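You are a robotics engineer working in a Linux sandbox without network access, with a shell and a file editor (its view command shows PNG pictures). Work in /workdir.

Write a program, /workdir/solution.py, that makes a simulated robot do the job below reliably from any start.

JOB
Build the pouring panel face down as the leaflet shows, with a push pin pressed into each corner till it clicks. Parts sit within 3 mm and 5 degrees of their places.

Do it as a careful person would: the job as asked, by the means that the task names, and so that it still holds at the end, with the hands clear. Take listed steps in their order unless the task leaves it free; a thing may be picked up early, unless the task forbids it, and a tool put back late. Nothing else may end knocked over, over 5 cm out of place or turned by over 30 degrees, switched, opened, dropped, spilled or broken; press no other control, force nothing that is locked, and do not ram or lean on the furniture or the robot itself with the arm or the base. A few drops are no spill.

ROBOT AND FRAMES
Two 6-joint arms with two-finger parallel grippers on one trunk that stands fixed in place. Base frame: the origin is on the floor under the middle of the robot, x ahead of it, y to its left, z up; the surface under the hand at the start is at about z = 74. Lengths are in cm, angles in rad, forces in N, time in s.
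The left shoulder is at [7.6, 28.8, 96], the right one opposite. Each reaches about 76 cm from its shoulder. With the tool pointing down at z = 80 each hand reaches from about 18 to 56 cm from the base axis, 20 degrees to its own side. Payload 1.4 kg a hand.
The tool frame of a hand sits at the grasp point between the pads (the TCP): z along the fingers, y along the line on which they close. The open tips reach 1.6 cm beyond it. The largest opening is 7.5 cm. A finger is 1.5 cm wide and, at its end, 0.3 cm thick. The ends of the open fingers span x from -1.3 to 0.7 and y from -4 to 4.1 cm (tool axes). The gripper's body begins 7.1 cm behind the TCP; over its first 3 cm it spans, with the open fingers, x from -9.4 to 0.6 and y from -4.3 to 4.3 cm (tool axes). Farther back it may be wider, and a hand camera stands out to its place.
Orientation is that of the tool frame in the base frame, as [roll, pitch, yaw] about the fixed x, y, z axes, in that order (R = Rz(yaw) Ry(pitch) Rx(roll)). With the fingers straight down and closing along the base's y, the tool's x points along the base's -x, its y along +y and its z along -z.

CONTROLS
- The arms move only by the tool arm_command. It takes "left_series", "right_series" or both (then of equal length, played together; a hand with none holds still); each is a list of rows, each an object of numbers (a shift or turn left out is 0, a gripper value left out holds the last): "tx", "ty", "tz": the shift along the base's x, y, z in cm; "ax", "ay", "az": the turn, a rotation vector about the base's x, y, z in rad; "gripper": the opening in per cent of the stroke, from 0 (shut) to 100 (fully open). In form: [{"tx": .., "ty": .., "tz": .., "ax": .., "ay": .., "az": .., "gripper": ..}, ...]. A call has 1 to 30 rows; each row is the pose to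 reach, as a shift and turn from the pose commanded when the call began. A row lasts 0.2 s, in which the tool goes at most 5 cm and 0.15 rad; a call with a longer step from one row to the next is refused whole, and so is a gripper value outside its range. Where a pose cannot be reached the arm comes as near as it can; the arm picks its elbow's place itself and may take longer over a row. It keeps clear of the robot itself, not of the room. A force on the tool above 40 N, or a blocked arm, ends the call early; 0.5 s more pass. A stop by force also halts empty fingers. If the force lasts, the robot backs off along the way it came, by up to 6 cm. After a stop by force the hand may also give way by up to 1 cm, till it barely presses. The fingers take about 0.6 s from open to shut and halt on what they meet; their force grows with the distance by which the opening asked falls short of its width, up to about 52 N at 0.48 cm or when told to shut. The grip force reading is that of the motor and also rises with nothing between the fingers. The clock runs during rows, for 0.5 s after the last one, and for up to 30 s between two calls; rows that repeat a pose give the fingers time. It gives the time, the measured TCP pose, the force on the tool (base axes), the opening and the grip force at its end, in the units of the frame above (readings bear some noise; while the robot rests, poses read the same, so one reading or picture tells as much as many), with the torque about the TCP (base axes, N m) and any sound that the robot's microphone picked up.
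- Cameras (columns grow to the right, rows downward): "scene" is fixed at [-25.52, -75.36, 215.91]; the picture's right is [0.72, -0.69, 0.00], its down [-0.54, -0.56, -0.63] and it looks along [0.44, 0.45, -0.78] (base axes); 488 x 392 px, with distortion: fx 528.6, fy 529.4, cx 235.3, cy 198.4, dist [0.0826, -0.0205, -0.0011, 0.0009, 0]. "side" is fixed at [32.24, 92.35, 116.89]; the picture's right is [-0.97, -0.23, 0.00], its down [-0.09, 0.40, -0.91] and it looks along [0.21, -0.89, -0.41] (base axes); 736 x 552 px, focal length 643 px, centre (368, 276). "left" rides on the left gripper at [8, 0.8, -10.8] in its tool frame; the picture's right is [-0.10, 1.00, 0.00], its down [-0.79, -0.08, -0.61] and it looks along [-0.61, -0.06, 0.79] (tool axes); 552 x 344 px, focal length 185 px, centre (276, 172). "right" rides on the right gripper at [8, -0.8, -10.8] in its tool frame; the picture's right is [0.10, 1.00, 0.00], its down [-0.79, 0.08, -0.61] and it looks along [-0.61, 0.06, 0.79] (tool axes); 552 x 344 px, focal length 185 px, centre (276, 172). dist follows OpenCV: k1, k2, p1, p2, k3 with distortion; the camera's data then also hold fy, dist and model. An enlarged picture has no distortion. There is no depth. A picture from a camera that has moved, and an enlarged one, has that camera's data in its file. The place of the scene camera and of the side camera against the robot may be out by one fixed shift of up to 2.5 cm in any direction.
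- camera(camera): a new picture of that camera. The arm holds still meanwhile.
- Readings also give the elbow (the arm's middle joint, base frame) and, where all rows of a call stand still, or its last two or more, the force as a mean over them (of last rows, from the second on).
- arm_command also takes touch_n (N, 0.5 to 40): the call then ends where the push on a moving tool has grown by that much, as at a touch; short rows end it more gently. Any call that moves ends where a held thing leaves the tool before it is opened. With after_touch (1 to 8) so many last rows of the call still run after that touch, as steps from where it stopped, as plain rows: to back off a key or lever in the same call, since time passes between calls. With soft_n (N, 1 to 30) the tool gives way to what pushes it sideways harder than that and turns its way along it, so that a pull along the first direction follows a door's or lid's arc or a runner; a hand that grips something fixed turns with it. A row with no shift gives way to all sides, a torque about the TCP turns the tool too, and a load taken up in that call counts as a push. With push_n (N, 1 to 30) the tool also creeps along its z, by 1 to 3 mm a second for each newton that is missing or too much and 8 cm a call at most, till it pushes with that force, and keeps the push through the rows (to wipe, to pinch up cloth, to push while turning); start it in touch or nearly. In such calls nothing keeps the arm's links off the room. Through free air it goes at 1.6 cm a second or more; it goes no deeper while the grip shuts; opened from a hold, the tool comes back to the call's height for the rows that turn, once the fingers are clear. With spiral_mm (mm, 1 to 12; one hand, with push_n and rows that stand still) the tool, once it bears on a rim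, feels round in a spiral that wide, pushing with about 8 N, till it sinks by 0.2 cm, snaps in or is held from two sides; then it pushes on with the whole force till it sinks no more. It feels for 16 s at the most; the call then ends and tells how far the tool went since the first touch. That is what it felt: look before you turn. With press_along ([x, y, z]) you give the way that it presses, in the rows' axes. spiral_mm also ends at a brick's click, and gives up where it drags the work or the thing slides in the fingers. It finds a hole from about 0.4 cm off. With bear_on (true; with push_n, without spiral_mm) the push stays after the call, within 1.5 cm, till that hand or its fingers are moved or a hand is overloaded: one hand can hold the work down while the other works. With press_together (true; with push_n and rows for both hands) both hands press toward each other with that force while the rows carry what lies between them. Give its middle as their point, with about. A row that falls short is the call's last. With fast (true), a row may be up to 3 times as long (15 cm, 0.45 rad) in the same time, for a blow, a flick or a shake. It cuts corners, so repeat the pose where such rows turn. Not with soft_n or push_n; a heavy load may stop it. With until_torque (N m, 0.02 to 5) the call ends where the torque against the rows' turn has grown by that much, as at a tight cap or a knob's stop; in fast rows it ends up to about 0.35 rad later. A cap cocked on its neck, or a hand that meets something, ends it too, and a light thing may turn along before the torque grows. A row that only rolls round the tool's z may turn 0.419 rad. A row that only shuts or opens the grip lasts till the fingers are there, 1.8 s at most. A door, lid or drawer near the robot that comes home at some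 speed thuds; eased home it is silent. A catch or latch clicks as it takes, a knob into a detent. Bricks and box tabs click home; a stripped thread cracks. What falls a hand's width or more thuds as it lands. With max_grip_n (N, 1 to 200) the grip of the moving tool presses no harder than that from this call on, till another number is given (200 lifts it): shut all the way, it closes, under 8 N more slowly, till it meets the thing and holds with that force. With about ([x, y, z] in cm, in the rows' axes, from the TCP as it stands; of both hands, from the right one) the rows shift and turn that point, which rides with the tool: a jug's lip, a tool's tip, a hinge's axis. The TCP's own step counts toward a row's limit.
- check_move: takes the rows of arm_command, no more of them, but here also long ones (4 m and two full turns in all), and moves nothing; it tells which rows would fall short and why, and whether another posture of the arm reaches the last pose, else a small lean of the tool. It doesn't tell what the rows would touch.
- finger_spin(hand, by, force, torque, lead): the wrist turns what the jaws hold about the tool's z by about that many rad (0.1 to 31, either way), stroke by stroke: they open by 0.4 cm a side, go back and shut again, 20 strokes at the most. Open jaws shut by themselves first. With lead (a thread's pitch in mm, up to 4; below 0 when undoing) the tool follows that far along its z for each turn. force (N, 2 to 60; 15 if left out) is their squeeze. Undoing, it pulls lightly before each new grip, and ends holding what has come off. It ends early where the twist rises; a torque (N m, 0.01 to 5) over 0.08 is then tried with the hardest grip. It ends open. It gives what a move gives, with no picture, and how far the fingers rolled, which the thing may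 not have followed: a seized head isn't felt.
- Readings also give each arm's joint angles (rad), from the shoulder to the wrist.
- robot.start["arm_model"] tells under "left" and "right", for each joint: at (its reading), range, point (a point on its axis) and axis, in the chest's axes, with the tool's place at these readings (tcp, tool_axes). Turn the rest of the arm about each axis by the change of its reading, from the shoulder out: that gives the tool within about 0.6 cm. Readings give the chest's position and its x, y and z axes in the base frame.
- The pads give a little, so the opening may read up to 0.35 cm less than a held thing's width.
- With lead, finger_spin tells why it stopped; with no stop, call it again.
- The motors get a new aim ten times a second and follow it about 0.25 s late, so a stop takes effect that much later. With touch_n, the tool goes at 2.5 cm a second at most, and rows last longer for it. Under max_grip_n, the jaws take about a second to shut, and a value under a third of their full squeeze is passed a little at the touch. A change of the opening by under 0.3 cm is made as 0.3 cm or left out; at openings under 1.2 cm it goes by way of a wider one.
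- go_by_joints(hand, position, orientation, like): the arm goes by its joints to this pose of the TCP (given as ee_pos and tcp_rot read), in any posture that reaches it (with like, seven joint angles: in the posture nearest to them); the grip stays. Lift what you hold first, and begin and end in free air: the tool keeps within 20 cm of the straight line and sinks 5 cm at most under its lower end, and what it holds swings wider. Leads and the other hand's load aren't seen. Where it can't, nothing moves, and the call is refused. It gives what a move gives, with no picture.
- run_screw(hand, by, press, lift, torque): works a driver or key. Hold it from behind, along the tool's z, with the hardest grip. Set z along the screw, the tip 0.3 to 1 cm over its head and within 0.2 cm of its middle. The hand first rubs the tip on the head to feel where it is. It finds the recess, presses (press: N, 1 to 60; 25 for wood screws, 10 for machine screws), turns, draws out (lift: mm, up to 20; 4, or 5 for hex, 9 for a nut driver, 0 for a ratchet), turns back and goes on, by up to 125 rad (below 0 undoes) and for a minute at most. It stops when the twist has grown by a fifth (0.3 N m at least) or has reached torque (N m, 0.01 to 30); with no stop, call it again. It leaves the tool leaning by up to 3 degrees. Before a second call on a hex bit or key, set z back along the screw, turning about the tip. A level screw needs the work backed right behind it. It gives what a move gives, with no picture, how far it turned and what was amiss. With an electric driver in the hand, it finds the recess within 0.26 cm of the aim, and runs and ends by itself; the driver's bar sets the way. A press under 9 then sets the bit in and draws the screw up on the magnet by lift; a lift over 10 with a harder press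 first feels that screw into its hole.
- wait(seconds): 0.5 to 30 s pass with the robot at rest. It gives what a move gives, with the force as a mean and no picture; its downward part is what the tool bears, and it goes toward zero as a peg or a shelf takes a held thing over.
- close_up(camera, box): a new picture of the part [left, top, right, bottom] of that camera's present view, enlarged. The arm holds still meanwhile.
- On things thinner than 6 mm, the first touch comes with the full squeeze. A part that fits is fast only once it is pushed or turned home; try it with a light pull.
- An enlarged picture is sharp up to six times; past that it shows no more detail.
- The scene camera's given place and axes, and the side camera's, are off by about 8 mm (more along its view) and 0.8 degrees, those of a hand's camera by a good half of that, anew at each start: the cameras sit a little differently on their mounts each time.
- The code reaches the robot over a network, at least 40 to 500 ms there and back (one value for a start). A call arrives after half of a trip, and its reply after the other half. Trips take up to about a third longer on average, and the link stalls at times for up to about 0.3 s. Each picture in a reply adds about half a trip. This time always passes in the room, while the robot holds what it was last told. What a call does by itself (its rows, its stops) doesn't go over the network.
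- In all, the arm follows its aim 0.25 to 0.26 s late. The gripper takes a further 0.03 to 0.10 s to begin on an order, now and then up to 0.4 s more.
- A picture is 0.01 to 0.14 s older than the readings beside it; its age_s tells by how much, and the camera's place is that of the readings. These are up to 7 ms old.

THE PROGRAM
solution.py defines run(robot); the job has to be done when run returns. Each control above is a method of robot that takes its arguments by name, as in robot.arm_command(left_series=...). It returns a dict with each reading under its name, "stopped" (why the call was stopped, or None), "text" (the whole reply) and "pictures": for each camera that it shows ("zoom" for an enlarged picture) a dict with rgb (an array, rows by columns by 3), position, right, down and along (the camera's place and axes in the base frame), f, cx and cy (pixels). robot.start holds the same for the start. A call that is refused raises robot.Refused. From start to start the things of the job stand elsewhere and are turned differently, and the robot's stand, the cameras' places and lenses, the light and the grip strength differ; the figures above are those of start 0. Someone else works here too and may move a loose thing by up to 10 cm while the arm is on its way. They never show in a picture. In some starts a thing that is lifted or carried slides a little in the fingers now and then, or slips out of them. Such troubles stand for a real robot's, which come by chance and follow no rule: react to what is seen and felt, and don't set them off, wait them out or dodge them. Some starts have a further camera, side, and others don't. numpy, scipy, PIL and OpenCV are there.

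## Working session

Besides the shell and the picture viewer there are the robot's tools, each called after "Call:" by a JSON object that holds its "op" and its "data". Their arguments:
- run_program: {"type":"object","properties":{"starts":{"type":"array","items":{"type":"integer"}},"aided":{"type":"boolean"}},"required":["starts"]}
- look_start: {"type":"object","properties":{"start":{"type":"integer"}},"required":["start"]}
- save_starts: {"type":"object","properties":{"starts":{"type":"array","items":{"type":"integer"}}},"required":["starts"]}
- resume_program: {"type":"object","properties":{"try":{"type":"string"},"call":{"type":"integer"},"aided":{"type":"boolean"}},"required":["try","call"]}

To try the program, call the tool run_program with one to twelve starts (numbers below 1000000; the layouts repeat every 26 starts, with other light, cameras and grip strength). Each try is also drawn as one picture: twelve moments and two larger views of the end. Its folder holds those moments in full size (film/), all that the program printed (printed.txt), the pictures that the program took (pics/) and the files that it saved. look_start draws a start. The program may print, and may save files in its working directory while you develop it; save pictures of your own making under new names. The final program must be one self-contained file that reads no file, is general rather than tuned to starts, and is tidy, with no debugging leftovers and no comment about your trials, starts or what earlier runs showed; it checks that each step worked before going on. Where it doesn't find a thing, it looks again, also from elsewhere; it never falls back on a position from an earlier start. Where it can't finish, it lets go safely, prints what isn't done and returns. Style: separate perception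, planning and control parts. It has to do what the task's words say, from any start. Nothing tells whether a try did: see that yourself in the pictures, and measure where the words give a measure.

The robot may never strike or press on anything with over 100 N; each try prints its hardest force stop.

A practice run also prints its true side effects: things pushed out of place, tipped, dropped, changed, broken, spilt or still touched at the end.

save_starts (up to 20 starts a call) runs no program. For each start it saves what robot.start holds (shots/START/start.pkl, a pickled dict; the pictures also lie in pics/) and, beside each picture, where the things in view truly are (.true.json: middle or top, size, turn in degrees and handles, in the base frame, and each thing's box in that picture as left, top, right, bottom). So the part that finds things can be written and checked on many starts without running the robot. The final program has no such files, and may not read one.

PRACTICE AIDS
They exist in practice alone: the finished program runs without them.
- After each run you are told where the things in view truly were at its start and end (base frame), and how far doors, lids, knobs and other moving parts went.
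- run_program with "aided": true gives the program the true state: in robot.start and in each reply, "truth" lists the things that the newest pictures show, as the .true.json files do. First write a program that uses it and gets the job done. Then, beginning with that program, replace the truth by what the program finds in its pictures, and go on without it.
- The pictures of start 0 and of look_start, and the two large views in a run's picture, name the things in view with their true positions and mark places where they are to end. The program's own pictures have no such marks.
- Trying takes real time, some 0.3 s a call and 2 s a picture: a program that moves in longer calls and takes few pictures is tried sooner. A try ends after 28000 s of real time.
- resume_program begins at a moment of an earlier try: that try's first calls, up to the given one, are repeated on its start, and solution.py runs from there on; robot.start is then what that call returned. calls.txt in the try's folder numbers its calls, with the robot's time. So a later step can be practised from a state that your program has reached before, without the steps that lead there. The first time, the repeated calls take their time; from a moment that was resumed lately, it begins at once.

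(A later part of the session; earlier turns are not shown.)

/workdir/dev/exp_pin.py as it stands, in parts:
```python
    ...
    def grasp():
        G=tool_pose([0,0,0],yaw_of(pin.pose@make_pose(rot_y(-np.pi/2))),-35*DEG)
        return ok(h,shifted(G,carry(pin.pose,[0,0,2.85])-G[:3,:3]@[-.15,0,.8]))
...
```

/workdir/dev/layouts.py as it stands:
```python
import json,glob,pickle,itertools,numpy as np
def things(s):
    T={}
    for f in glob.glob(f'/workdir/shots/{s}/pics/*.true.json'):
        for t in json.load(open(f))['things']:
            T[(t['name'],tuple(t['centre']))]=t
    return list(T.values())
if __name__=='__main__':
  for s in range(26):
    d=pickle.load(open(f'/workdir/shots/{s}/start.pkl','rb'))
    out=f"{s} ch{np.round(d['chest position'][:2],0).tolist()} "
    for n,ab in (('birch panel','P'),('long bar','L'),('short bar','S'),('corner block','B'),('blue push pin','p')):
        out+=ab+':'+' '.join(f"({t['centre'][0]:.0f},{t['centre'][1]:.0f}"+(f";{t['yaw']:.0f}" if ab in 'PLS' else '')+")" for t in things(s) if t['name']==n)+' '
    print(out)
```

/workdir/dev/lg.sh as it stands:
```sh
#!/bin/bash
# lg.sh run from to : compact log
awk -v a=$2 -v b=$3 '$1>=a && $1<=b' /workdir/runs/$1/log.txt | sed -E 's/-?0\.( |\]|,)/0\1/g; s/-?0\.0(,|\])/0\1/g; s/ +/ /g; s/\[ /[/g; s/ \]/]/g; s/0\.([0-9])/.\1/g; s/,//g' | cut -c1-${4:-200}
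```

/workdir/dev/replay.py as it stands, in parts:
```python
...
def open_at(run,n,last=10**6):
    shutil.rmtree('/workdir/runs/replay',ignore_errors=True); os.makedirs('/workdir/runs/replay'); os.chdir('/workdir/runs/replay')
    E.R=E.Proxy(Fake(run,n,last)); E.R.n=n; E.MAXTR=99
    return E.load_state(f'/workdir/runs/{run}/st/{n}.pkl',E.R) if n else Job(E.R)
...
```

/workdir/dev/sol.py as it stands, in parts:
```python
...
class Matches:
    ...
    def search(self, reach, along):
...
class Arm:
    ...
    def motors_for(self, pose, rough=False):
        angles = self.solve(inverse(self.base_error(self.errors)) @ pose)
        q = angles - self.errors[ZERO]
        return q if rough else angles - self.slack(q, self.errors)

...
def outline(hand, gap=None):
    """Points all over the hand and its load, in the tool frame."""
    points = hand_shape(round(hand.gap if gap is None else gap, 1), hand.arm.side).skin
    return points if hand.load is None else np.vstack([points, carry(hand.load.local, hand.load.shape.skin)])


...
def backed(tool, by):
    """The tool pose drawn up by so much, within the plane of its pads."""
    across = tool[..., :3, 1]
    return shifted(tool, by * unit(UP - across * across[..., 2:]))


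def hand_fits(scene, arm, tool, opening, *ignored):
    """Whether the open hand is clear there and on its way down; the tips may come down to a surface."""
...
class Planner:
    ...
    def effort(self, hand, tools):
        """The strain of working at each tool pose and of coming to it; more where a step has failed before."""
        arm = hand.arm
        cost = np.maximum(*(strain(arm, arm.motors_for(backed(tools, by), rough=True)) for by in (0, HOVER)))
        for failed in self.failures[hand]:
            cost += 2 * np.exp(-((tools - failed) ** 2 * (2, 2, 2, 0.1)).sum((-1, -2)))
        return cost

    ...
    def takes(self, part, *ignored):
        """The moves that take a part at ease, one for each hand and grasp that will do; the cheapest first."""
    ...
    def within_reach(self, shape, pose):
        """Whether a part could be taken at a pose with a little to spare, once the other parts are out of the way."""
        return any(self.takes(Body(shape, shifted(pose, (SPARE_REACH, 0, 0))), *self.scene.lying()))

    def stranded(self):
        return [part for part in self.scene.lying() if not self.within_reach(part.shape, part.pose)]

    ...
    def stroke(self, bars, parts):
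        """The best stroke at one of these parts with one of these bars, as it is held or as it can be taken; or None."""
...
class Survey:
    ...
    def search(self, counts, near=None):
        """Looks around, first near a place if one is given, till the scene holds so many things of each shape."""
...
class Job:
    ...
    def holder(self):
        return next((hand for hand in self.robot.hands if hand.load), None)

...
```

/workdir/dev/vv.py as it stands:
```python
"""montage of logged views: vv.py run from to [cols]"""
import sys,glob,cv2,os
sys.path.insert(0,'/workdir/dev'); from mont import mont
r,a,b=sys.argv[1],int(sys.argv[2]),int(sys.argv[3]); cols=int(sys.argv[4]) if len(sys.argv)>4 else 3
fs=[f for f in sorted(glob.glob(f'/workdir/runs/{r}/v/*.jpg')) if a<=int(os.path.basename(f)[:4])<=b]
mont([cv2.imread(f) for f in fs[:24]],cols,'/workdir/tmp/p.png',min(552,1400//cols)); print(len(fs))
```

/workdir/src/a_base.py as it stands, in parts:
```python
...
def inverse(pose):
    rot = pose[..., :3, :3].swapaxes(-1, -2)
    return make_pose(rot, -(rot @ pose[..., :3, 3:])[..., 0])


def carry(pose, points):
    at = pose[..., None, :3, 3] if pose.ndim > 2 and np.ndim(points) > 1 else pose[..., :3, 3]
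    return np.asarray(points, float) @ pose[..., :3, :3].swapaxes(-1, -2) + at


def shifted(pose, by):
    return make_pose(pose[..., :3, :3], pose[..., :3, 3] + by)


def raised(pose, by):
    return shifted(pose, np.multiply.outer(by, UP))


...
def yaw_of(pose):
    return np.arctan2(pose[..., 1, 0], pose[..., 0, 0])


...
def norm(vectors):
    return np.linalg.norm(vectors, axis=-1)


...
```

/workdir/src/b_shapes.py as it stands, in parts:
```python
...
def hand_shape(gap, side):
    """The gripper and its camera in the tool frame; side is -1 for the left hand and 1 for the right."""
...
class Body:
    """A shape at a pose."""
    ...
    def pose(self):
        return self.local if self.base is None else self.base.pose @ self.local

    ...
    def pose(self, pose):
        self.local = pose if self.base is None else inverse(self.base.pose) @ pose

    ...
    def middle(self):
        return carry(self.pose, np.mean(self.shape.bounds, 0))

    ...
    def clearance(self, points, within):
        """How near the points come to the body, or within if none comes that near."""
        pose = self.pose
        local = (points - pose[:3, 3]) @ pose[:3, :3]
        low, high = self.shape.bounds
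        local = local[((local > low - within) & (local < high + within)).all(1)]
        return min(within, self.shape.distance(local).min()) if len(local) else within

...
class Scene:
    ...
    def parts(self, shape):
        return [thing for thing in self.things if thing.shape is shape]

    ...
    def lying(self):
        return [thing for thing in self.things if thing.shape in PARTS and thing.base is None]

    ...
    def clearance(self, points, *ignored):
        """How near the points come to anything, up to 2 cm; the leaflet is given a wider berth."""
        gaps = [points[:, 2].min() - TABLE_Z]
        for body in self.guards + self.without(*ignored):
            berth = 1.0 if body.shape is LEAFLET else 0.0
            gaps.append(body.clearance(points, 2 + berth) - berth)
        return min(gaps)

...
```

```bash
cd /workdir; cat dev/replay.py; cat dev/exp_job.py; python3 dev/layouts.py | cut -c1-260
```

```text
"""replay.py run checkpoint last_call : re-runs the job offline on recorded replies (output in runs/replay)"""
import sys,os,shutil; sys.path.insert(0,'/workdir/dev')
import exp_job as E
from xp import *
def replies(run):
    R={}; f=open(f'/workdir/runs/{run}/replies.pkl','rb')
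    while True:
        try: n,k,o=pickle.load(f); R[n]=(k,o)
        except EOFError: return R
@functools.lru_cache(None)
def files(run):
    import glob
    F=sorted((f for f in glob.glob(f'/workdir/runs/{run}/pics/*.png') if not os.path.basename(f).startswith('000')),key=lambda f:int(os.path.basename(f).split('_')[0]))
    L=[n for n,(k,o) in replies(run).items() if o['pictures']]; return dict(zip(L[::-1],F[::-1]))
def rgb(run,n,name): return cv2.imread(files(run)[n])[...,::-1].copy()
class Fake:
    Refused=Exception
    def __init__(s,run,n,last):
        s.run,s.n,s.last,s.R=run,n,last,replies(run); p=f'/workdir/runs/{run}/start.pkl'; s.start=pickle.load(open(p,'rb')) if os.path.exists(p) else None
    def __getattr__(s,k):
        def f(**a):
            s.n+=1
            if s.n>s.last or s.n not in s.R or s.R[s.n][0]!=k: print('replay ends at',s.n,k); raise KeyboardInterrupt
            o=s.R[s.n][1]; return {**o,'pictures':{n:{**p,'rgb':rgb(s.run,s.n,n)} for n,p in o['pictures'].items()}}
        return f
def open_at(run,n,last=10**6):
    shutil.rmtree('/workdir/runs/replay',ignore_errors=True); os.makedirs('/workdir/runs/replay'); os.chdir('/workdir/runs/replay')
    E.R=E.Proxy(Fake(run,n,last)); E.R.n=n; E.MAXTR=99
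    return E.load_state(f'/workdir/runs/{run}/st/{n}.pkl',E.R) if n else Job(E.R)
if __name__=='__main__':
    n=int(sys.argv[2]); job=open_at(sys.argv[1],n,int(sys.argv[3]))
    try:
        if not n: job.survey.begin()
        job.build()
    except KeyboardInterrupt: pass
    print(open('log.txt').read())
"""the job with logs, pictures and checkpoints"""
from xp import *
import traceback,zlib,io,os
SHAPES={s.name:s for s in (PANEL,MAT_SHAPE,LONG_BAR,SHORT_BAR,BLOCK,PIN,RACK,LEAFLET,STAND)}
GR=[g for s in PARTS for g in GRASPS[s]]
class Proxy:
    def __init__(s,r): s.r=r; s.start=r.start; s.n=0; s.Refused=r.Refused; s.clock=0
    def __getattr__(s,k):
        def f(**a):
            s.n+=1; out=getattr(s.r,k)(**a); s.clock=out.get('clock',s.clock)
            pickle.dump((s.n,k,{**out,'pictures':{n:{**p,'rgb':None} for n,p in out.get('pictures',{}).items()}}),open('replies.pkl','ab'))
            if out.get('heard') or out.get('stopped'): log(f"   ! {out.get('heard')} | {out.get('stopped')}")
            return out
        return f
class P(pickle.Pickler):
    def persistent_id(s,o):
        if isinstance(o,Proxy): return 'robot'
        if isinstance(o,Shape) and SHAPES.get(o.name) is o: return o.name
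        if isinstance(o,Grasp) and o in GR: return GR.index(o)
def load_state(path,robot=None):
    class U(pickle.Unpickler):
        def persistent_load(s,k): return robot if k=='robot' else SHAPES[k] if isinstance(k,str) else GR[min(k,len(GR)-1)]
    return U(io.BytesIO(zlib.decompress(open(path,'rb').read()))).load()
R=None; N=[0]; TR=[]
def log(t):
    open('log.txt','a').write(f'{R.n:4d} {t}\n'.replace('\n ',' '))
    if t.startswith('TROUBLE'): TR.append(f'{R.n}:{t[8:40]}')
def pic(view,fitted,things,label):
    os.makedirs('v',exist_ok=True); show(view,fitted,things,f'{R.n} {label}'); N[0]+=1; cv2.imwrite(f'v/{R.n:04d}_{N[0]:03d}.jpg',IMS.pop(),[1,92])
def dbg(tag,*a):
    if tag=='log': log(a[0])
    elif tag=='view': pic(*a)
    elif tag=='sight': pic(*a[:3],f'sight {a[3]:.2f}')
    elif tag=='match': pic(*a[:3],' '.join(f'{n[:2]}{s:.2f}' for n,s in a[3]))
    elif tag=='stage':
        hand,st,what=a; IMS.clear(); side(R,st.part.middle+st.shift/2,13,'scene',f'{R.n} {what}'); os.makedirs('v',exist_ok=True); cv2.imwrite(f'v/{R.n:04d}_s.jpg',IMS.pop())
        ends=carry(hand.load.pose,mating_points(hand.load.shape)); goal=carry(shifted(st.start,st.shift*(what!='touch')),mating_points(hand.load.shape)); log(f'  {what} miss {(ends-goal).round(1).tolist()}')
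    elif tag=='step':
        os.makedirs('st',exist_ok=True); b=io.BytesIO(); P(b).dump(a[0]); open(f'st/{R.n}.pkl','wb').write(zlib.compress(b.getvalue(),1))
        if len(TR)>=MAXTR: raise KeyboardInterrupt
sol.DEBUG=dbg; MAXTR=int(open('/workdir/dev/maxtr.txt').read())
def run(robot):
    global R
    R=Proxy(robot); t0=time.time(); job=None
    try:
        if robot.start['clock']>0:
            path=open('/workdir/dev/resume.txt').read().strip(); job=load_state(path,R); R.n=int(os.path.basename(path)[:-4])
        else: pickle.dump(robot.start,open('start.pkl','wb')); job=Job(R); job.survey.begin()
        job.build(); job.robot.park()
    except KeyboardInterrupt: pass
    except Exception: log(traceback.format_exc()); print(traceback.format_exc()[-300:])
    print('LEFT',job and job.scene.panel and [job.left_to_do(s) for s in PARTS],'real',round(time.time()-t0),'troubles',TR)
0 ch[0.0, 0.0] P:(47,7;-90) L:(48,26;-2) (31,22;-84) S:(47,-16;-10) (42,-23;173) B:(40,49) (48,36) (40,-34) (64,-7) p:(80,-24) (50,-37) (62,-37) (50,-29) 
1 ch[-0.0, 0.0] P:(47,2;-90) L:(48,22;-1) (52,28;4) S:(47,-17;0) (46,-41;173) B:(33,48) (43,38) (37,-29) (46,-23) p:(65,-10) (32,-20) (55,-27) (66,-35) 
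2 ch[-0.0, -0.0] P:(47,7;-90) L:(51,27;4) (44,33;3) S:(44,-15;0) (48,-32;64) B:(62,41) (44,55) (34,-29) (66,-42) p:(71,-16) (64,-2) (72,-22) (58,-38) 
3 ch[0.0, -0.0] P:(47,17;-90) L:(47,38;0) (43,47;6) S:(48,-8;24) (30,3;98) B:(34,61) (31,31) (70,-4) (59,-30) p:(66,20) (68,-21) (51,-21) (40,-25) 
4 ch[-0.0, 0.0] P:(42,12;-90) L:(40,33;-1) (48,40;-168) S:(40,-9;-4) (41,-15;1) B:(56,50) (29,57) (42,-29) (53,-34) p:(38,-7) (54,-23) (57,-2) (70,-23) 
5 ch[0.0, 0.0] P:(42,17;-90) L:(57,44;-84) (34,60;76) S:(29,-17;-90) (34,-2;2) B:(44,62) (37,40) (36,-18) (45,-12) p:(51,-12) (61,19) (45,-28) (63,1) 
6 ch[0.0, 0.0] P:(37,17;-90) L:(32,60;78) (45,38;-23) S:(33,-30;147) (41,-10;61) B:(57,59) (22,38) (29,-6) (47,-28) p:(56,4) (56,16) (60,-14) (55,-22) 
7 ch[0.0, -0.0] P:(37,12;-90) L:(41,32;-177) (38,43;-11) S:(33,-10;1) (34,-15;-1) B:(30,54) (40,55) (38,-31) (24,-21) p:(40,-4) (57,2) (52,12) (56,-18) 
8 ch[0.0, 0.0] P:(42,12;-90) L:(50,34;-2) (24,45;-86) S:(60,9;-95) (42,-17;-1) B:(41,43) (62,45) (50,-10) (29,-34) p:(25,-3) (63,-22) (45,-35) (26,-8) 
9 ch[-0.0, 0.0] P:(47,7;-90) L:(58,28;14) (33,40;-95) S:(45,-12;-1) (46,-22;5) B:(57,42) (44,40) (43,-31) (34,-41) p:(31,-13) (77,-21) (67,-2) (69,-26) 
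10 ch[0.0, 0.0] P:(47,12;-90) L:(48,32;2) (47,37;2) S:(44,-6;8) (71,-19;122) B:(41,44) (53,44) (35,-23) (56,-37) p:(58,-10) (64,14) (51,-12) (62,5) 
11 ch[0.0, 0.0] P:(37,12;-90) L:(44,32;-2) (33,39;-11) S:(34,-9;170) (26,-24;-128) B:(30,51) (47,48) (65,-20) (44,-22) p:(54,12) (46,-36) (59,-10) (55,-28) 
12 ch[0.0, 0.0] P:(47,17;-90) L:(59,52;3) (46,44;-4) S:(42,-2;19) (56,-34;-150) B:(47,36) (46,66) (51,-12) (49,-22) p:(68,2) (66,-8) (32,-18) (78,-17) 
13 ch[0.0, -0.0] P:(47,17;-90) L:(49,36;177) (65,56;-78) S:(46,-3;5) (40,-10;0) B:(54,48) (42,50) (36,-24) (67,12) p:(46,-28) (65,24) (74,-7) (62,-28) 
14 ch[0.0, 0.0] P:(47,7;-90) L:(50,28;-1) (51,34;7) S:(45,-14;-2) (43,-19;-5) B:(34,44) (48,48) (41,-29) (77,-14) p:(73,-26) (54,-42) (52,-26) (65,-10) 
15 ch[-0.0, -0.0] P:(42,7;-90) L:(49,30;-24) (37,41;2) S:(27,-13;99) (63,-33;70) B:(38,56) (60,16) (28,-29) (38,-16) p:(61,0) (41,-26) (50,-26) (58,-11) 
16 ch[-0.0, 0.0] P:(42,7;-90) L:(42,26;-179) (63,17;-92) S:(37,-13;-11) (40,-25;2) B:(44,35) (34,48) (52,-39) (40,-33) p:(53,-26) (66,-30) (56,-46) (55,-10) 
17 ch[0.0, -0.0] P:(52,2;-90) L:(46,22;168) (59,30;6) S:(44,-17;-3) (51,-28;-14) B:(43,48) (56,37) (75,-43) (55,-42) p:(67,-5) (36,-23) (43,-38) (79,-30) 
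18 ch[-0.0, 0.0] P:(42,12;-90) L:(61,19;-97) (53,46;-130) S:(41,-9;-1) (40,-33;177) B:(38,40) (39,60) (37,-23) (47,-17) p:(26,-10) (61,2) (56,-33) (34,-16) 
19 ch[-0.0, 0.0] P:(52,17;-90) L:(59,36;10) (56,45;-4) S:(50,-5;-7) (37,-22;93) B:(66,55) (44,65) (44,-14) (73,3) p:(76,-10) (47,-22) (52,-30) (57,-16) 
20 ch[0.0, -0.0] P: L:(48,28;-9) (58,37;175) S:(47,-14;1) (51,-19;5) B:(54,52) (44,48) (39,-26) (77,-25) p:(56,-28) (67,13) (59,-42) (42,-38) 
21 ch[-0.0, 0.0] P:(47,7;-90) L:(42,28;-2) (53,45;91) S:(31,-8;89) (47,-16;154) B:(38,36) (62,34) (34,-29) (55,-38) p:(68,-20) (68,-28) (43,-33) (46,-26) 
22 ch[0.0, -0.0] P:(52,7;-90) L:(64,30;177) (43,44;-84) S:(46,-12;169) (48,-21;-1) B:(52,55) (56,46) (75,-25) (46,-29) p:(53,-39) (36,-27) (68,-10) (41,-39) 
23 ch[0.0, 0.0] P:(47,2;-90) L:(43,21;1) (41,50;28) S:(31,-14;91) (50,-32;18) B:(44,33) (65,37) (59,-49) (71,-35) p:(34,-32) (34,-42) (65,-1) (66,-21) 
24 ch[-0.0, 0.0] P:(42,2;-90) L:(52,26;-164) (24,15;-94) S:(42,-19;2) (42,-25;180) B:(33,45) (27,33) (30,-43) (39,-47) p:(28,-20) (62,0) (39,-36) (72,-27) 
25 ch[-0.0, 0.0] P:(47,12;-90) L:(30,28;98) (48,39;163) S:(31,-4;75) (36,-31;-83) B:(69,45) (64,28) (45,-10) (52,-20) p:(65,13) (64,-27) (57,-39) (67,4) 
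```

```bash
cd /workdir; export OMP_NUM_THREADS=1 OPENBLAS_NUM_THREADS=1; cat > tmp/t1.py <<'E'
import sys; sys.path.insert(0,'/workdir/dev')
import replay; from xp import *
np.set_printoptions(precision=2,suppress=True,linewidth=150)
for n in (79,236,607,934):
    job=replay.open_at('040_start12',n); sc=job.scene; pl=job.planner
    pin=min(sc.parts(PIN),key=lambda p:norm(p.middle[:2]-(65.6,-8)))
    print(n,'pin',pin.middle,'z',pin.pose[:3,2],'rack',[r.pose[:2,3] for r in sc.parts(RACK)],[np.degrees(yaw_of(r.pose)) for r in sc.parts(RACK)])
    print('  reach',pl.within_reach(PIN,pin.pose),[(round(m.cost,1),m.hand.name,m.grasp.exact,m.grasp.final) for m in pl.takes(pin)],[(round(m.cost,1),m.hand.name,m.grasp.exact) for m in pl.takes(Body(PIN,shifted(pin.pose,(SPARE_REACH,0,0))),*sc.lying())], 'mat',sc.mat.pose[:2,3],'panel',sc.panel.pose[:2,3])
E
python3 tmp/t1.py; dev/lg.sh 040_start12 0 95 150 | tail -12
```

```text
79 pin [65.82 -9.14 75.23] z [ 0.07  0.99 -0.08] rack [array([ 61.59, -15.07])] [np.float64(-90.62854912572625)]
  reach True [] [(np.float64(0.9), 'right', True), (np.float64(2.5), 'right', False), (np.float64(2.8), 'right', False), (np.float64(2.9), 'right', False)] mat [47.47 16.13] panel [47.47 16.13]
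236 pin [65.82 -9.14 75.23] z [ 0.07  0.99 -0.08] rack [array([ 61.59, -15.07])] [np.float64(-90.62854912572625)]
  reach True [] [(np.float64(2.5), 'right', False), (np.float64(2.8), 'right', False), (np.float64(2.9), 'right', False)] mat [47.47 16.13] panel [47.57 16.07]
607 pin [65.82 -9.14 75.23] z [ 0.07  0.99 -0.08] rack [array([ 61.59, -15.07])] [np.float64(-90.62854912572625)]
  reach True [] [(np.float64(0.9), 'right', True), (np.float64(2.5), 'right', False), (np.float64(2.8), 'right', False), (np.float64(2.9), 'right', False)] mat [47.47 16.13] panel [47.61 16.03]
934 pin [65.82 -9.14 75.23] z [ 0.07  0.99 -0.08] rack [array([ 61.59, -15.07])] [np.float64(-90.62854912572625)]
  reach True [] [(np.float64(0.9), 'right', True), (np.float64(2.5), 'right', False), (np.float64(2.8), 'right', False), (np.float64(2.9), 'right', False)] mat [47.47 16.13] panel [47.01 16.29]
 63 look 0 left [36. 20 96.] 1 0 3 3 0
 71 look 1 left [42. 3. 100] 1 1 3 4 1
 75 look 2 left [44. 46. 100] 2 1 4 4 1
 79 look 3 left [38. -14. 95.] 2 2 4 4 1
 79 pick rake left for [array([78. -18. 75.])]
 81 confirm .89 moved [.03 0 .13 -.01 0 0]
 83 confirm .85 moved [.01 .01 -.07 0 0 0]
 93 grip 2.31 of 2.4 miss [-.04 -.05 -.07] z [.71 .04 -.71] y [-.05 1. .01]
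 95 load .64/.64/.69 all .64 gap 2.31 slip [-.06 .11 .02 0 0 -.01] 
 95 fetch push pin [77.8 -18. 75.2] by [-8. -8.9 0] bar x [.73 -.65 -.21] z [-.5 -.71 .49]
```

```bash
cd /workdir; dev/lg.sh 040_start20 835 876 170 | grep -v push;echo; dev/lg.sh 040_start20 1095 1110 170 | grep -v 'push [0-9]'; python3 dev/vv.py 040_start20 838 862 4
```

```text
 839 inspect .81 all .86 off [[0 -.03 0]] tilt [-.02 -.01]
 841 confirm .92 moved [-.13 .14 -.1 .01 0 .01]
 843 confirm .97 moved [.01 -.03 -.01 0 0 0]
 854 grip .0 of 2.0 miss [.33 .11 .46] z [.42 -.47 -.78] y [-.89 -.07 -.44]
 859 confirm .94 moved [.11 -.2 .03 0 -.01 0]
 861 confirm .92 moved [-.06 .02 -.05 0 0 0]
 872 grip 1.84 of 2.0 miss [.02 .14 .01] z [.23 -.14 -.96] y [.51 .86 0]
 874 load .78/.78/.79 all .78 gap 1.84 slip [.03 -.08 -.02 -.01 0 -.02] 
 876 load .77/.78 all .77 gap 1.84 slip [.01 0 -.02 0 0 0] 

1095 ! snap | None
1100 inspect .80 all .73 off [[.03 -.02 .04]] tilt [-.01 .03]
1100 pick push pin left cost 6.6 from [68. 13. 75.] to [48. 26. 75.] relay True q [.1 .78 1.65 .71 1.46 -1.3]
1102 confirm .00 moved [-2.33 -.78 0 0 0 .18]
1102 TROUBLE a push pin is not where it was
1104 look 0 left [40 24. 93.] 2 2 4 3 1
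1109 look 1 left [50 14. 98.] 2 2 4 4 1
1109 TROUBLE there is no way for a push pin
1109 TROUBLE there is no way for a push pin
1109 TROUBLE there is no way for a push pin
5
```

View /workdir/tmp/p.png

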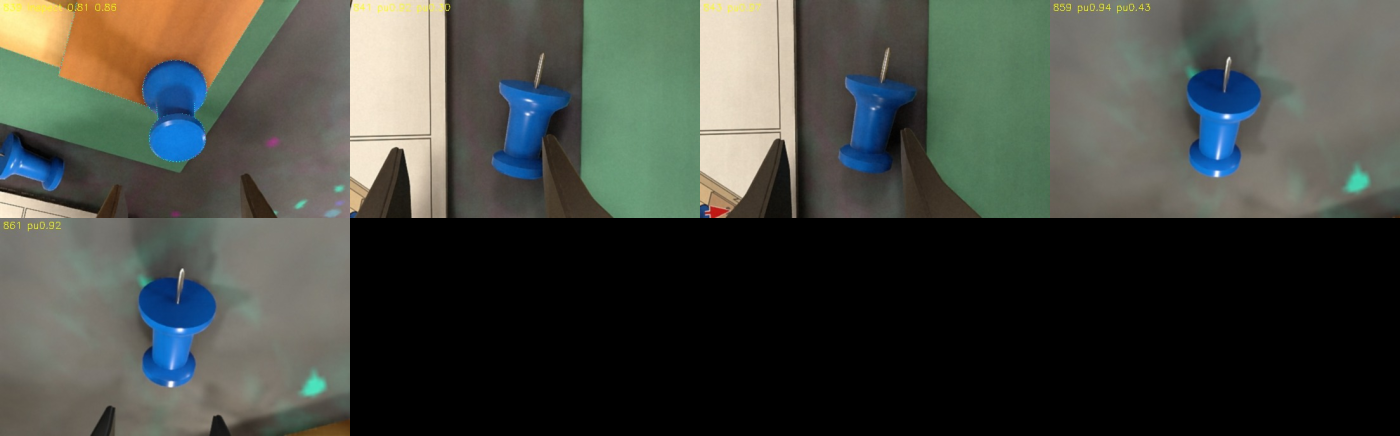

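```bash
cd /workdir; grep -H 'of 4.3' runs/04*/log.txt | cut -c1-200; echo; python3 - <<'E'
import glob,re
import numpy as np
rows=[]
for f in sorted(glob.glob('/workdir/runs/0[34]*/log.txt')):
    for l in open(f):
        m=re.search(r'grip ([\d.]+) of ([\d.]+) miss \[(.*?)\] z \[(.*?)\] y \[(.*?)\]',l)
        if m:
            g,w=float(m[1]),float(m[2]); miss,z,y=[np.array(m[k].split(),float) for k in (3,4,5)]
            rows.append((f.split('/')[3],l.split()[0],g,w,miss,np.degrees(np.arcsin(abs(y[2])))))
for w in (2.0,2.4,5.6):
    R=[r for r in rows if r[3]==w]
    print(w,len(R),'fail',[(r[0],r[1],r[2],round(r[5])) for r in R if not -0.7<r[2]-w<0.5])
    print('  rolls',np.histogram([r[5] for r in R],[0,3,10,17,23,40])[0], [(r[0],r[1],r[2],r[4][2],round(r[5])) for r in R if r[5]>10])
E
```

```text
runs/040_start1/log.txt: 790   grip 4.22 of 4.3 miss [-0.01 -0.05 -0.11] z [ 0.57  0.08 -0.82] y [-0.1   0.99  0.02]

2.0 41 fail [('040_start20', '854', 0.0, 26)]
  rolls [27  4  3  5  2] [('040_start0', '920', 1.85, np.float64(0.37), 21), ('040_start1', '684', 1.86, np.float64(-0.03), 21), ('040_start12', '751', 1.88, np.float64(-0.21), 21), ('040_start12', '842', 1.88, np.float64(0.07), 21), ('040_start13', '1139', 1.88, np.float64(-0.07), 14), ('040_start19', '1049', 1.87, np.float64(0.09), 27), ('040_start20', '854', 0.0, np.float64(0.46), 26), ('040_start22', '1059', 1.88, np.float64(-0.04), 14), ('040_start4', '847', 1.88, np.float64(0.03), 14), ('040_start4', '1082', 1.83, np.float64(0.07), 21)]
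2.4 51 fail []
  rolls [49  1  1  0  0] [('040_start13', '387', 2.33, np.float64(0.2), 12)]
5.6 36 fail []
  rolls [36  0  0  0  0] []
```

```bash
cd /workdir; export OMP_NUM_THREADS=1 OPENBLAS_NUM_THREADS=1; ls runs/040_start20/st | sort -n | tr '\n' ' '; cat > tmp/t1.py <<'E'
import sys; sys.path.insert(0,'/workdir/dev')
import replay; from xp import *
np.set_printoptions(precision=2,suppress=True,linewidth=150)
job=replay.open_at('040_start20',839); sc=job.scene; pl=job.planner
pin=min(sc.parts(PIN),key=lambda p:norm(p.middle[:2]-(67,13)))
print('pin',pin.middle,'z',pin.pose[:3,2],'leaflet',sc.parts(LEAFLET)[0].pose[:2,3],np.degrees(yaw_of(sc.parts(LEAFLET)[0].pose)))
for m in pl.takes(pin): print(round(m.cost,1),m.hand.name,m.grasp.exact,m.grasp.final,m.take[:3,2],m.take[:3,1])
for g in GRASPS[PIN]:
  if g.exact:
    t=pin.pose@g.pose
    for h in pl.hands:
        e=pl.effort(h,t[None])[0]
        if np.isfinite(e):
            skin=hand_shape(g.opening,h.arm.side).skin; tips=skin[:,2]>-1.25
            print(h.name,t[:3,2],e,hand_fits(sc,h.arm,t,g.opening,pin),[round(sc.clearance(carry(backed(t,up),skin[~tips]),pin),2) for up in (0,1.5,3.5)],[round(sc.clearance(carry(backed(t,up+.55),skin[tips]),pin),2) for up in (0,1.5,3.5)])
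E
python3 tmp/t1.py
```

```text
93.pkl 114.pkl 152.pkl 181.pkl 197.pkl 223.pkl 240.pkl 274.pkl 288.pkl 305.pkl 330.pkl 335.pkl 357.pkl 395.pkl 412.pkl 437.pkl 454.pkl 526.pkl 547.pkl 580.pkl 597.pkl 607.pkl 625.pkl 760.pkl 777.pkl 798.pkl 839.pkl 856.pkl 874.pkl 884.pkl 900.pkl 955.pkl 999.pkl 1015.pkl 1025.pkl 1027.pkl 1043.pkl 1068.pkl 1100.pkl 1102.pkl 1109.pkl pin [68.11 13.25 75.21] z [ 0.28  0.96 -0.1 ] leaflet [71.96  3.93] -1.0736456323325478
1.4 left True False [ 0.55 -0.16 -0.82] [ 0.28  0.96 -0.  ]
2.0 left False False [ 0.47 -0.04 -0.88] [-0.86  0.2  -0.47]
2.0 left False False [ 0.43 -0.2  -0.88] [ 0.86 -0.2   0.47]
2.0 left False False [ 0.5   0.14 -0.86] [-0.86  0.2  -0.47]
2.0 left False False [ 0.38 -0.37 -0.85] [ 0.86 -0.2   0.47]
2.0 left False False [ 0.51  0.3  -0.81] [-0.86  0.2  -0.47]
2.0 left False False [ 0.31 -0.52 -0.8 ] [ 0.86 -0.2   0.47]
2.1 left False False [ 0.47 -0.04 -0.88] [ 0.86 -0.2   0.47]
2.1 left False False [ 0.43 -0.2  -0.88] [-0.86  0.2  -0.47]
2.4 left False False [ 0.5   0.46 -0.73] [-0.86  0.2  -0.47]
2.4 left False False [ 0.24 -0.66 -0.72] [ 0.86 -0.2   0.47]
2.7 left False False [ 0.42 -0.3  -0.86] [-0.89  0.07 -0.45]
3.0 left False False [ 0.38 -0.46 -0.8 ] [-0.89  0.07 -0.45]
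3.3 left False True [ 0.42 -0.47 -0.77] [-0.89 -0.07 -0.44]
left [ 0.55 -0.16 -0.82] 0.5202941609684996 True [np.float64(1.47), 2.0, 2.0] [np.float64(0.56), 2.0, 2.0]
left [ 0.68 -0.2  -0.71] 0.0 False [np.float64(-0.48), np.float64(0.58), 2.0] [np.float64(0.6), 2.0, 2.0]
```

```bash
cd /workdir; dev/lg.sh 040_start19 1030 1151 170 | grep -v -e 'push [0-9]' | head -50; python3 dev/vv.py 040_start19 1050 1151 5
```

```text
1032 confirm .79 moved [-.04 -.14 -.22 .01 -.01 .02]
1034 confirm .85 moved [-.01 0 -.06 0 0 .01]
1049 grip 1.87 of 2.0 miss [-.16 .02 .09] z [.59 -.25 -.77] y [.24 -.86 .46]
1051 load .70/.65/.64 all .70 gap 1.87 slip [-.01 -.58 -.03 .09 .01 -.19] 
1051 mount push pin left cost .1 from [49. -22. 79.] to [59. 6. 77.] relay False q [.71 .94 1.49 -.09 2.57 .52]
1054 load .49/.55 all .76 gap 1.87 slip [-.1 .02 .1 .01 .02 .02] panel [.04 -.2 .1]
1057 load .47/.53 all .72 gap 1.87 slip [-.07 .02 .09 0 0 .01] panel [.05 .07 -.06]
1059 entry [[.01 .03 1.58]] joint 1 way [-.25 .22 -1.]
1065 plunged [[.13 .19 1.15]]
1066 down [[.18 .15 1.1]]
1067 load .40/.53 all .75 gap 1.87 slip [-.12 .02 .12 -.01 -.04 .01] panel [-.03 -.03 -.08]
1067 seen [[.21 .17 1.31]]
1072 load .41/.31 all .71 gap 1.87 slip [-.11 .03 .1 -.01 -.03 .01] panel [.05 .03 .12]
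1074 entry [[.01 .01 1.45]] joint 1 way [-.25 .21 -1.]
1079 plunged [[-.1 .11 1.12]]
1080 down [[.04 -.02 1.12]]
1081 load .39/.31 all .73 gap 1.87 slip [-.11 .03 .11 -.01 -.03 .01] panel [-.08 .04 -.07]
1081 seen [[.08 -.07 1.27]]
1087 load .41/.32 all .75 gap 1.87 slip [-.12 .03 .14 -.01 -.03 .01] panel [.05 -.03 .11]
1095 entry [[.02 .09 1.53]] joint 1 way [-.25 .21 -1.]
1101 plunged [[-.08 .11 1.02]]
1102 down [[-.05 .14 1.02]]
1103 load .37/.37 all .73 gap 1.87 slip [-.11 .04 .1 -.01 -.03 .02] panel [-.07 .02 -.13]
1103 seen [[-.07 .1 1.23]]
1104 down [[.21 .13 1.07]]
1105 load .29/.37 all .72 gap 1.85 slip [.15 .41 .13 -.06 -.01 .14] panel [.05 .07 -.05]
1105 TROUBLE the push pin is not to be seen in the fingers
1106 mount push pin left cost .1 from [59. 6. 84.] to [59. 6. 77.] relay False q [.18 1.13 1.03 .69 .4 -1.53]
1109 load .46/.56 all .72 gap 1.85 slip [-.02 .43 -.04 -.06 -.02 .12] panel [-.06 -.17 -.07]
1114 load .39/.51 all .65 gap 1.85 slip [-.11 .43 .01 -.06 -.01 .14] panel [.31 .12 .07]
1126 entry [[.04 .01 1.55]] joint 1 way [-.33 .06 -1.]
1132 plunged [[-.08 -.02 1.08]]
1133 down [[0 -.13 1.04]]
1134 load .33/.35 all .56 gap 1.85 slip [-.19 .44 .01 -.07 -.03 .14] panel [.55 -.11 -.08]
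1134 TROUBLE the push pin is not to be seen in the fingers
1135 mount push pin left cost .1 from [58. 6. 85.] to [60 28. 77.] relay False q [.31 .78 1.85 -.35 2.53 .44]
1139 load .38/.48 all .66 gap 1.85 slip [.06 .44 .11 -.07 -.02 .12] panel [-.98 .06 -.05]
1141 load .23/.28 all .73 gap 1.85 slip [.11 .45 .08 -.06 -.01 .12] panel [.14 .03 .04]
1141 TROUBLE the push pin is not to be seen in the fingers
1142 mount push pin left cost .1 from [59. 28. 85.] to [59. 29. 77.] relay False q [-.27 .84 1.63 .24 .43 -1.37]
1145 load .40/.41 all .72 gap 1.85 slip [-.14 .45 .03 -.06 -.01 .05] panel [-.01 -.06 -.04]
1147 load .20/.31 all .73 gap 1.85 slip [-.25 .46 .05 -.06 -.15 .13] panel [.01 -.07 0]
1147 TROUBLE the push pin is not to be seen in the fingers
1148 mount push pin left cost .2 from [59. 28. 85.] to [59. 5. 77.] relay False q [.43 .75 2.04 -.87 1.4 -.29]
1151 load .16/.26 all .59 gap 1.85 slip [.05 .38 .13 -.06 -.02 .11] panel [-.11 .05 -.1]
1151 TROUBLE the push pin is not to be seen in the fingers
17
```

View /workdir/tmp/p.png

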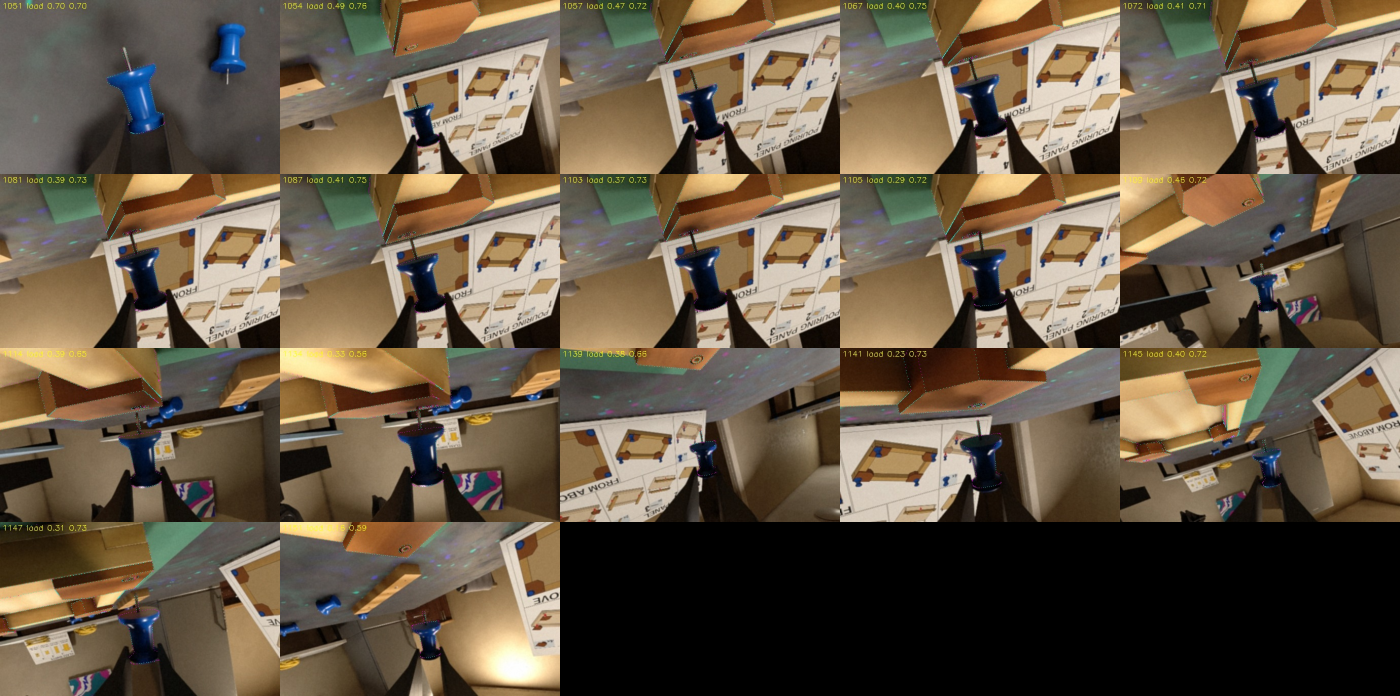

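```bash
cd /workdir; export OMP_NUM_THREADS=1 OPENBLAS_NUM_THREADS=1; dev/lg.sh 040_start14 80 98 170 | head -9; cat > tmp/t1.py <<'E'
import sys; sys.path.insert(0,'/workdir/dev')
import replay; from xp import *
np.set_printoptions(precision=2,suppress=True,linewidth=150)
job=replay.open_at('040_start14',98); sc=job.scene; pl=job.planner
h=job.holder(); bar=h.load
print('leaflet',sc.parts(LEAFLET)[0].pose[:2,3],np.degrees(yaw_of(sc.parts(LEAFLET)[0].pose)))
st=pl.stroke([bar],pl.stranded())
tool=backed(raised(st.start,1.0)@inverse(bar.local),HOVER)
q=h.arm.motors_for(tool); print(st.cost,st.shift,q,h.q,tool)
pts=outline(h)
for t in (st.start@inverse(bar.local),tool,h.arm.tool(q),h.pose):
    print([(b.shape.name,round(b.clearance(carry(t,pts),3),2)) for b in sc.things if b is not bar and b.clearance(carry(t,pts),3)<3])
for s in np.linspace(0,1,11):
    t=h.arm.tool(h.q+(q-h.q)*s); print(round(s,1),t[:3,3],[(b.shape.name,round(b.clearance(carry(t,pts),3),2)) for b in sc.things+sc.guards if b is not bar and b.clearance(carry(t,pts),3)<3])
E
python3 tmp/t1.py
```

```text
 80 confirm .81 moved [-.13 -.02 -.01 0 0 0]
 82 confirm .83 moved [-.01 -.03 -.03 0 0 0]
 96 grip 2.32 of 2.4 miss [-.09 .03 -.14] z [.7 .08 -.71] y [-.12 .99 0]
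 98 load .70/.70/.73 all .70 gap 2.32 slip [0 .05 -.04 0 0 0] 
 98 fetch corner block [78.3 -14.5 75.] by [-1.9 -5.7 0] bar x [.93 -.3 -.21] z [.36 .69 .63]
 98 TROUBLE the left hand has no clear way
 98 fetch corner block [78.3 -14.5 75.] by [-1.9 -5.7 0] bar x [.93 -.3 -.21] z [.36 .69 .63]
 98 TROUBLE the left hand has no clear way
 98 fetch corner block [78.3 -14.5 75.] by [-1.9 -5.7 0] bar x [.93 -.3 -.21] z [.36 .69 .63]
leaflet [74.2  17.53] 3.417101318128474
-2.209588622488868 [-1.85 -5.71  0.  ] [0.27 1.17 0.8  0.43 0.94 0.75] [-0.1   0.23  2.54 -0.34  1.58  0.1 ] [[-0.92  0.05  0.39 62.91]
 [-0.27  0.66 -0.7   1.16]
 [-0.3  -0.75 -0.59 85.73]
 [ 0.    0.    0.    1.  ]]
[('leaflet', np.float64(2.77)), ('corner block', np.float64(1.21))]
[('leaflet', np.float64(0.56))]
[('leaflet', np.float64(0.56))]
[('long bar', np.float64(2.83))]
0.0 [41.63 32.86 80.56] [('long bar', np.float64(2.83))]
0.1 [45.81 30.46 81.14] [('long bar', np.float64(2.89))]
0.2 [49.62 27.75 81.71] []
0.3 [53.02 24.79 82.26] [('leaflet', np.float64(1.36))]
0.4 [55.98 21.62 82.8 ] [('leaflet', np.float64(-0.87))]
0.5 [58.45 18.29 83.32] [('leaflet', np.float64(-2.65))]
0.6 [60.42 14.85 83.83] [('leaflet', np.float64(-3.95))]
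0.7 [61.86 11.36 84.32] [('leaflet', np.float64(-4.75))]
0.8 [62.75  7.88 84.8 ] [('leaflet', np.float64(-5.01))]
0.9 [63.1   4.46 85.26] [('leaflet', np.float64(-2.51))]
1.0 [62.91  1.16 85.72] [('leaflet', np.float64(0.56))]
```

```bash
cd /workdir; dev/lg.sh 040_start17 225 500 200 | grep -v -e confirm | head -70
```

```text
 237 grip 2.31 of 2.4 miss [0 .08 .06] z [.42 -.05 -.91] y [.07 1. -.02]
 239 load .92/.92/.92 all .92 gap 2.31 slip [.01 .01 -.02 0 0 0] 
 239 fetch corner block [76.5 -43.5 75.] by [-11.7 -2.5 0] bar x [.2 -.93 -.31] z [-.81 -.33 .48]
 241 load .62/.89 all .89 gap 2.31 slip [.15 0 .35 .01 .06 -.01] 
 251 touch miss [[-.1 -.1 -.3] [-.2 -.1 -.4]]
 289 drawn miss [[0 0 .1] [0 0 0]]
 296 look 0 right [54. -30 95.] 2 2 4 4 1
 296 fetch push pin [8.1 -3.9 75.1] by [-8. -8.9 0] bar x [.73 -.65 -.21] z [-.5 -.71 .49]
 299 load .60/.60 all .60 gap 2.31 slip [.03 0 -.05 0 0 0] 
 309 touch miss [[-.1 .1 -.1] [-.1 .1 -.3]]
 347 drawn miss [[.1 0 .1] [.1 .1 .2]]
 353 look 0 right [51. -36. 93.] 2 2 4 4 1
 353 fetch push pin [72.5 -36.1 75.2] by [-.9 2.9 0] bar x [.9 .29 -.31] z [-.12 .87 .48]
 355 load .89/.77 all .89 gap 2.31 slip [.05 -.06 -.08 .01 0 0] 
 365 touch miss [[-.1 0 -.2] [-.1 0 -.3]]
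 376 drawn miss [[0 0 .1] [.1 0 .1]]
 381 look 0 right [59. -24. 94.] 2 2 4 4 1
 381 lay short bar right cost 3.5 from [58. -22. 88.] to [48. 2. 75.] relay True q [.52 .81 1.57 .43 1.21 -.64]
 383 load .63/.63 all .63 gap 2.31 slip [.01 -.02 -.01 0 0 0] 
 384 ! None | stopped in row 8 (right hand): the held thing left the tool; the commanded pose is now the measured one
 384 TROUBLE the right arm was stopped: stopped in row 8 (right hand): the held thing left the tool; the commanded pose is now the measured one
 392 look 0 right [42. -4. 99.] 2 1 4 4 1
 396 look 1 right [38. -6. 97.] 2 1 4 4 1
 400 look 2 right [52. -14. 97.] 2 1 4 4 1
 403 look 3 right [32. 13. 95.] 2 1 4 4 1
 406 look 4 right [55. -29. 95.] 2 1 4 4 1
 409 look 5 left [47. 38. 95.] 2 1 4 4 1
 413 look 6 left [59. 23. 94.] 2 1 4 4 1
 419 look 7 left [44. 44. 90] 2 1 4 4 1
 422 look 8 left [48. 3. 94.] 2 1 4 4 1
 427 look 9 right [46. -40 95.] 2 1 4 4 1
 430 look 10 right [54. -56. 92.] 2 1 4 4 1
 432 look 11 right [49. -9. 99.] 2 1 4 4 1
 438 look 12 left [44. 55. 102.] 2 1 4 4 1
 443 look 13 left [49. 49. 101.] 2 1 4 4 1
 445 look 14 left [43. 33. 92.] 2 1 4 4 1
 448 look 15 right [59. -24. 94.] 2 1 4 4 1
 450 look 16 right [57. -31. 101.] 2 1 4 4 1
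 454 look 17 right [44. -5. 98.] 2 1 4 4 1
 459 look 18 left [52. 53. 88.] 2 1 4 4 1
 463 look 19 left [55. 29. 95.] 2 1 4 4 1
 466 look 20 right [42. -50 95.] 2 1 4 4 1
 468 look 21 right [49. -17. 103.] 2 1 4 4 1
 470 look 22 right [51. -53. 88.] 2 1 4 4 1
 477 look 23 left [43. 55. 99.] 2 1 4 4 1
 477 pick short bar right cost 1.0 from [52. -29. 75.] to [49. -10 75.] relay False q [.44 .96 1.26 .89 1.58 .48]
 492 grip 2.35 of 2.4 miss [-.01 .11 -.1] z [.09 -.03 -1.] y [.24 .97 -.01]
 494 load .95/.95/.96 all .95 gap 2.35 slip [-.02 .02 0 0 0 .01] 
 494 mount short bar right cost 1.0 from [52. -29. 79.] to [49. -10 75.] relay False q [.44 .96 1.28 .87 1.58 .47]
 495 ! None | stopped in row 7 (right hand): the held thing left the tool; the commanded pose is now the measured one
 495 TROUBLE the right arm was stopped: stopped in row 7 (right hand): the held thing left the tool; the commanded pose is now the measured one
```

```bash
cd /workdir; cat > dev/lg.sh <<'E'
#!/bin/bash
# lg.sh run from to : compact log
awk -v a=$2 -v b=$3 '$1>=a && $1<=b' /workdir/runs/$1/log.txt | sed -E 's/([^0-9])-?0\.0?( |\]|,)/\10\2/g; s/ +/ /g; s/\[ /[/g; s/ \]/]/g; s/([^0-9])0\.([0-9])/\1.\2/g; s/,//g' | cut -c1-${4:-200}
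E
grep -H TROUBLE runs/03[0-9]*/log.txt runs/04*/log.txt | sed -E 's/runs\///; s/\/log.txt//; s/the commanded pose.*//; s/ +/ /g' | grep -v -e 'no way for' -e 'no clear way' | cut -c1-150 | awk '{k=$0; sub(/^[^T]*/,"",k); print}' | head -60; python3 dev/vv.py 040_start17 385 404 4
```

```text
031_start18: 645 TROUBLE the fingers do not get down to the push pin
031_start18: 676 TROUBLE the fingers do not get down to the push pin
031_start18: 707 TROUBLE the fingers do not get down to the push pin
031_start18: 738 TROUBLE the fingers do not get down to the push pin
031_start4: 73 TROUBLE a long bar is not where it was
031_start4: 91 TROUBLE the left arm was stopped: stopped in row 7 (left hand): the held thing left the tool; 
031_start4: 567 TROUBLE the corner block does not go on its dowel
031_start4: 843 TROUBLE the push pin is not to be seen in the fingers
031_start7:1111 TROUBLE the push pin does not go on its dowel
031_start7:1113 TROUBLE the right arm was stopped: stopped in row 17 (right hand): the arm was blocked; 
031_start7:1117 TROUBLE the right arm does not get where it should
031_start7:1120 TROUBLE the right arm does not get where it should
031_start8: 564 TROUBLE the push pin does not go on its dowel
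031_start8: 595 TROUBLE a push pin does not sit right
031_start8:1187 TROUBLE the push pin does not go on its dowel
037_start0: 915 TROUBLE a pin does not click
037_start0: 918 TROUBLE the right arm does not get where it should
037_start0: 991 TROUBLE a pin does not click
037_start0:1087 TROUBLE a pin does not click
037_start1: 761 TROUBLE a push pin is not where it was
037_start12: 436 TROUBLE a corner block is not where it was
037_start12: 817 TROUBLE the fingers have not got the push pin
037_start12: 820 TROUBLE a push pin is not where it was
037_start17: 158 TROUBLE the left arm was stopped: stopped in row 7 (left hand): the held thing left the tool; 
037_start17: 363 TROUBLE the right arm was stopped: out of reach
037_start17: 424 TROUBLE a corner block is not where it was
037_start17: 852 TROUBLE a push pin is not where it was
037_start19: 298 TROUBLE the left arm was stopped: out of reach
037_start19: 339 TROUBLE the left arm was stopped: stopped in row 2 (left hand): the force on the tool passed its limit at 40 N (the readings are from
037_start4: 322 TROUBLE a short bar is not where it was
037_start7: 212 TROUBLE a short bar is not where it was
037_start9: 644 TROUBLE the corner block does not go on its dowel
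037_start9:1035 TROUBLE the push pin is not to be seen in the fingers
040_start1: 362 TROUBLE a corner block is not where it was
040_start13: 482 TROUBLE the left arm was stopped: stopped in row 7 (left hand): the held thing left the tool; 
040_start17: 384 TROUBLE the right arm was stopped: stopped in row 8 (right hand): the held thing left the tool; 
040_start17: 495 TROUBLE the right arm was stopped: stopped in row 7 (right hand): the held thing left the tool; 
040_start19: 800 TROUBLE a corner block is not where it was
040_start19:1105 TROUBLE the push pin is not to be seen in the fingers
040_start19:1134 TROUBLE the push pin is not to be seen in the fingers
040_start19:1141 TROUBLE the push pin is not to be seen in the fingers
040_start19:1147 TROUBLE the push pin is not to be seen in the fingers
040_start19:1151 TROUBLE the push pin is not to be seen in the fingers
040_start20: 335 TROUBLE a short bar is not where it was
040_start20: 855 TROUBLE the fingers have not got the push pin
040_start20:1102 TROUBLE a push pin is not where it was
040_start22: 705 TROUBLE the corner block does not go on its dowel
040_start4: 86 TROUBLE the left arm was stopped: stopped in row 6 (left hand): the held thing left the tool; 
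040_start4: 612 TROUBLE the corner block does not go on its dowel
13
```

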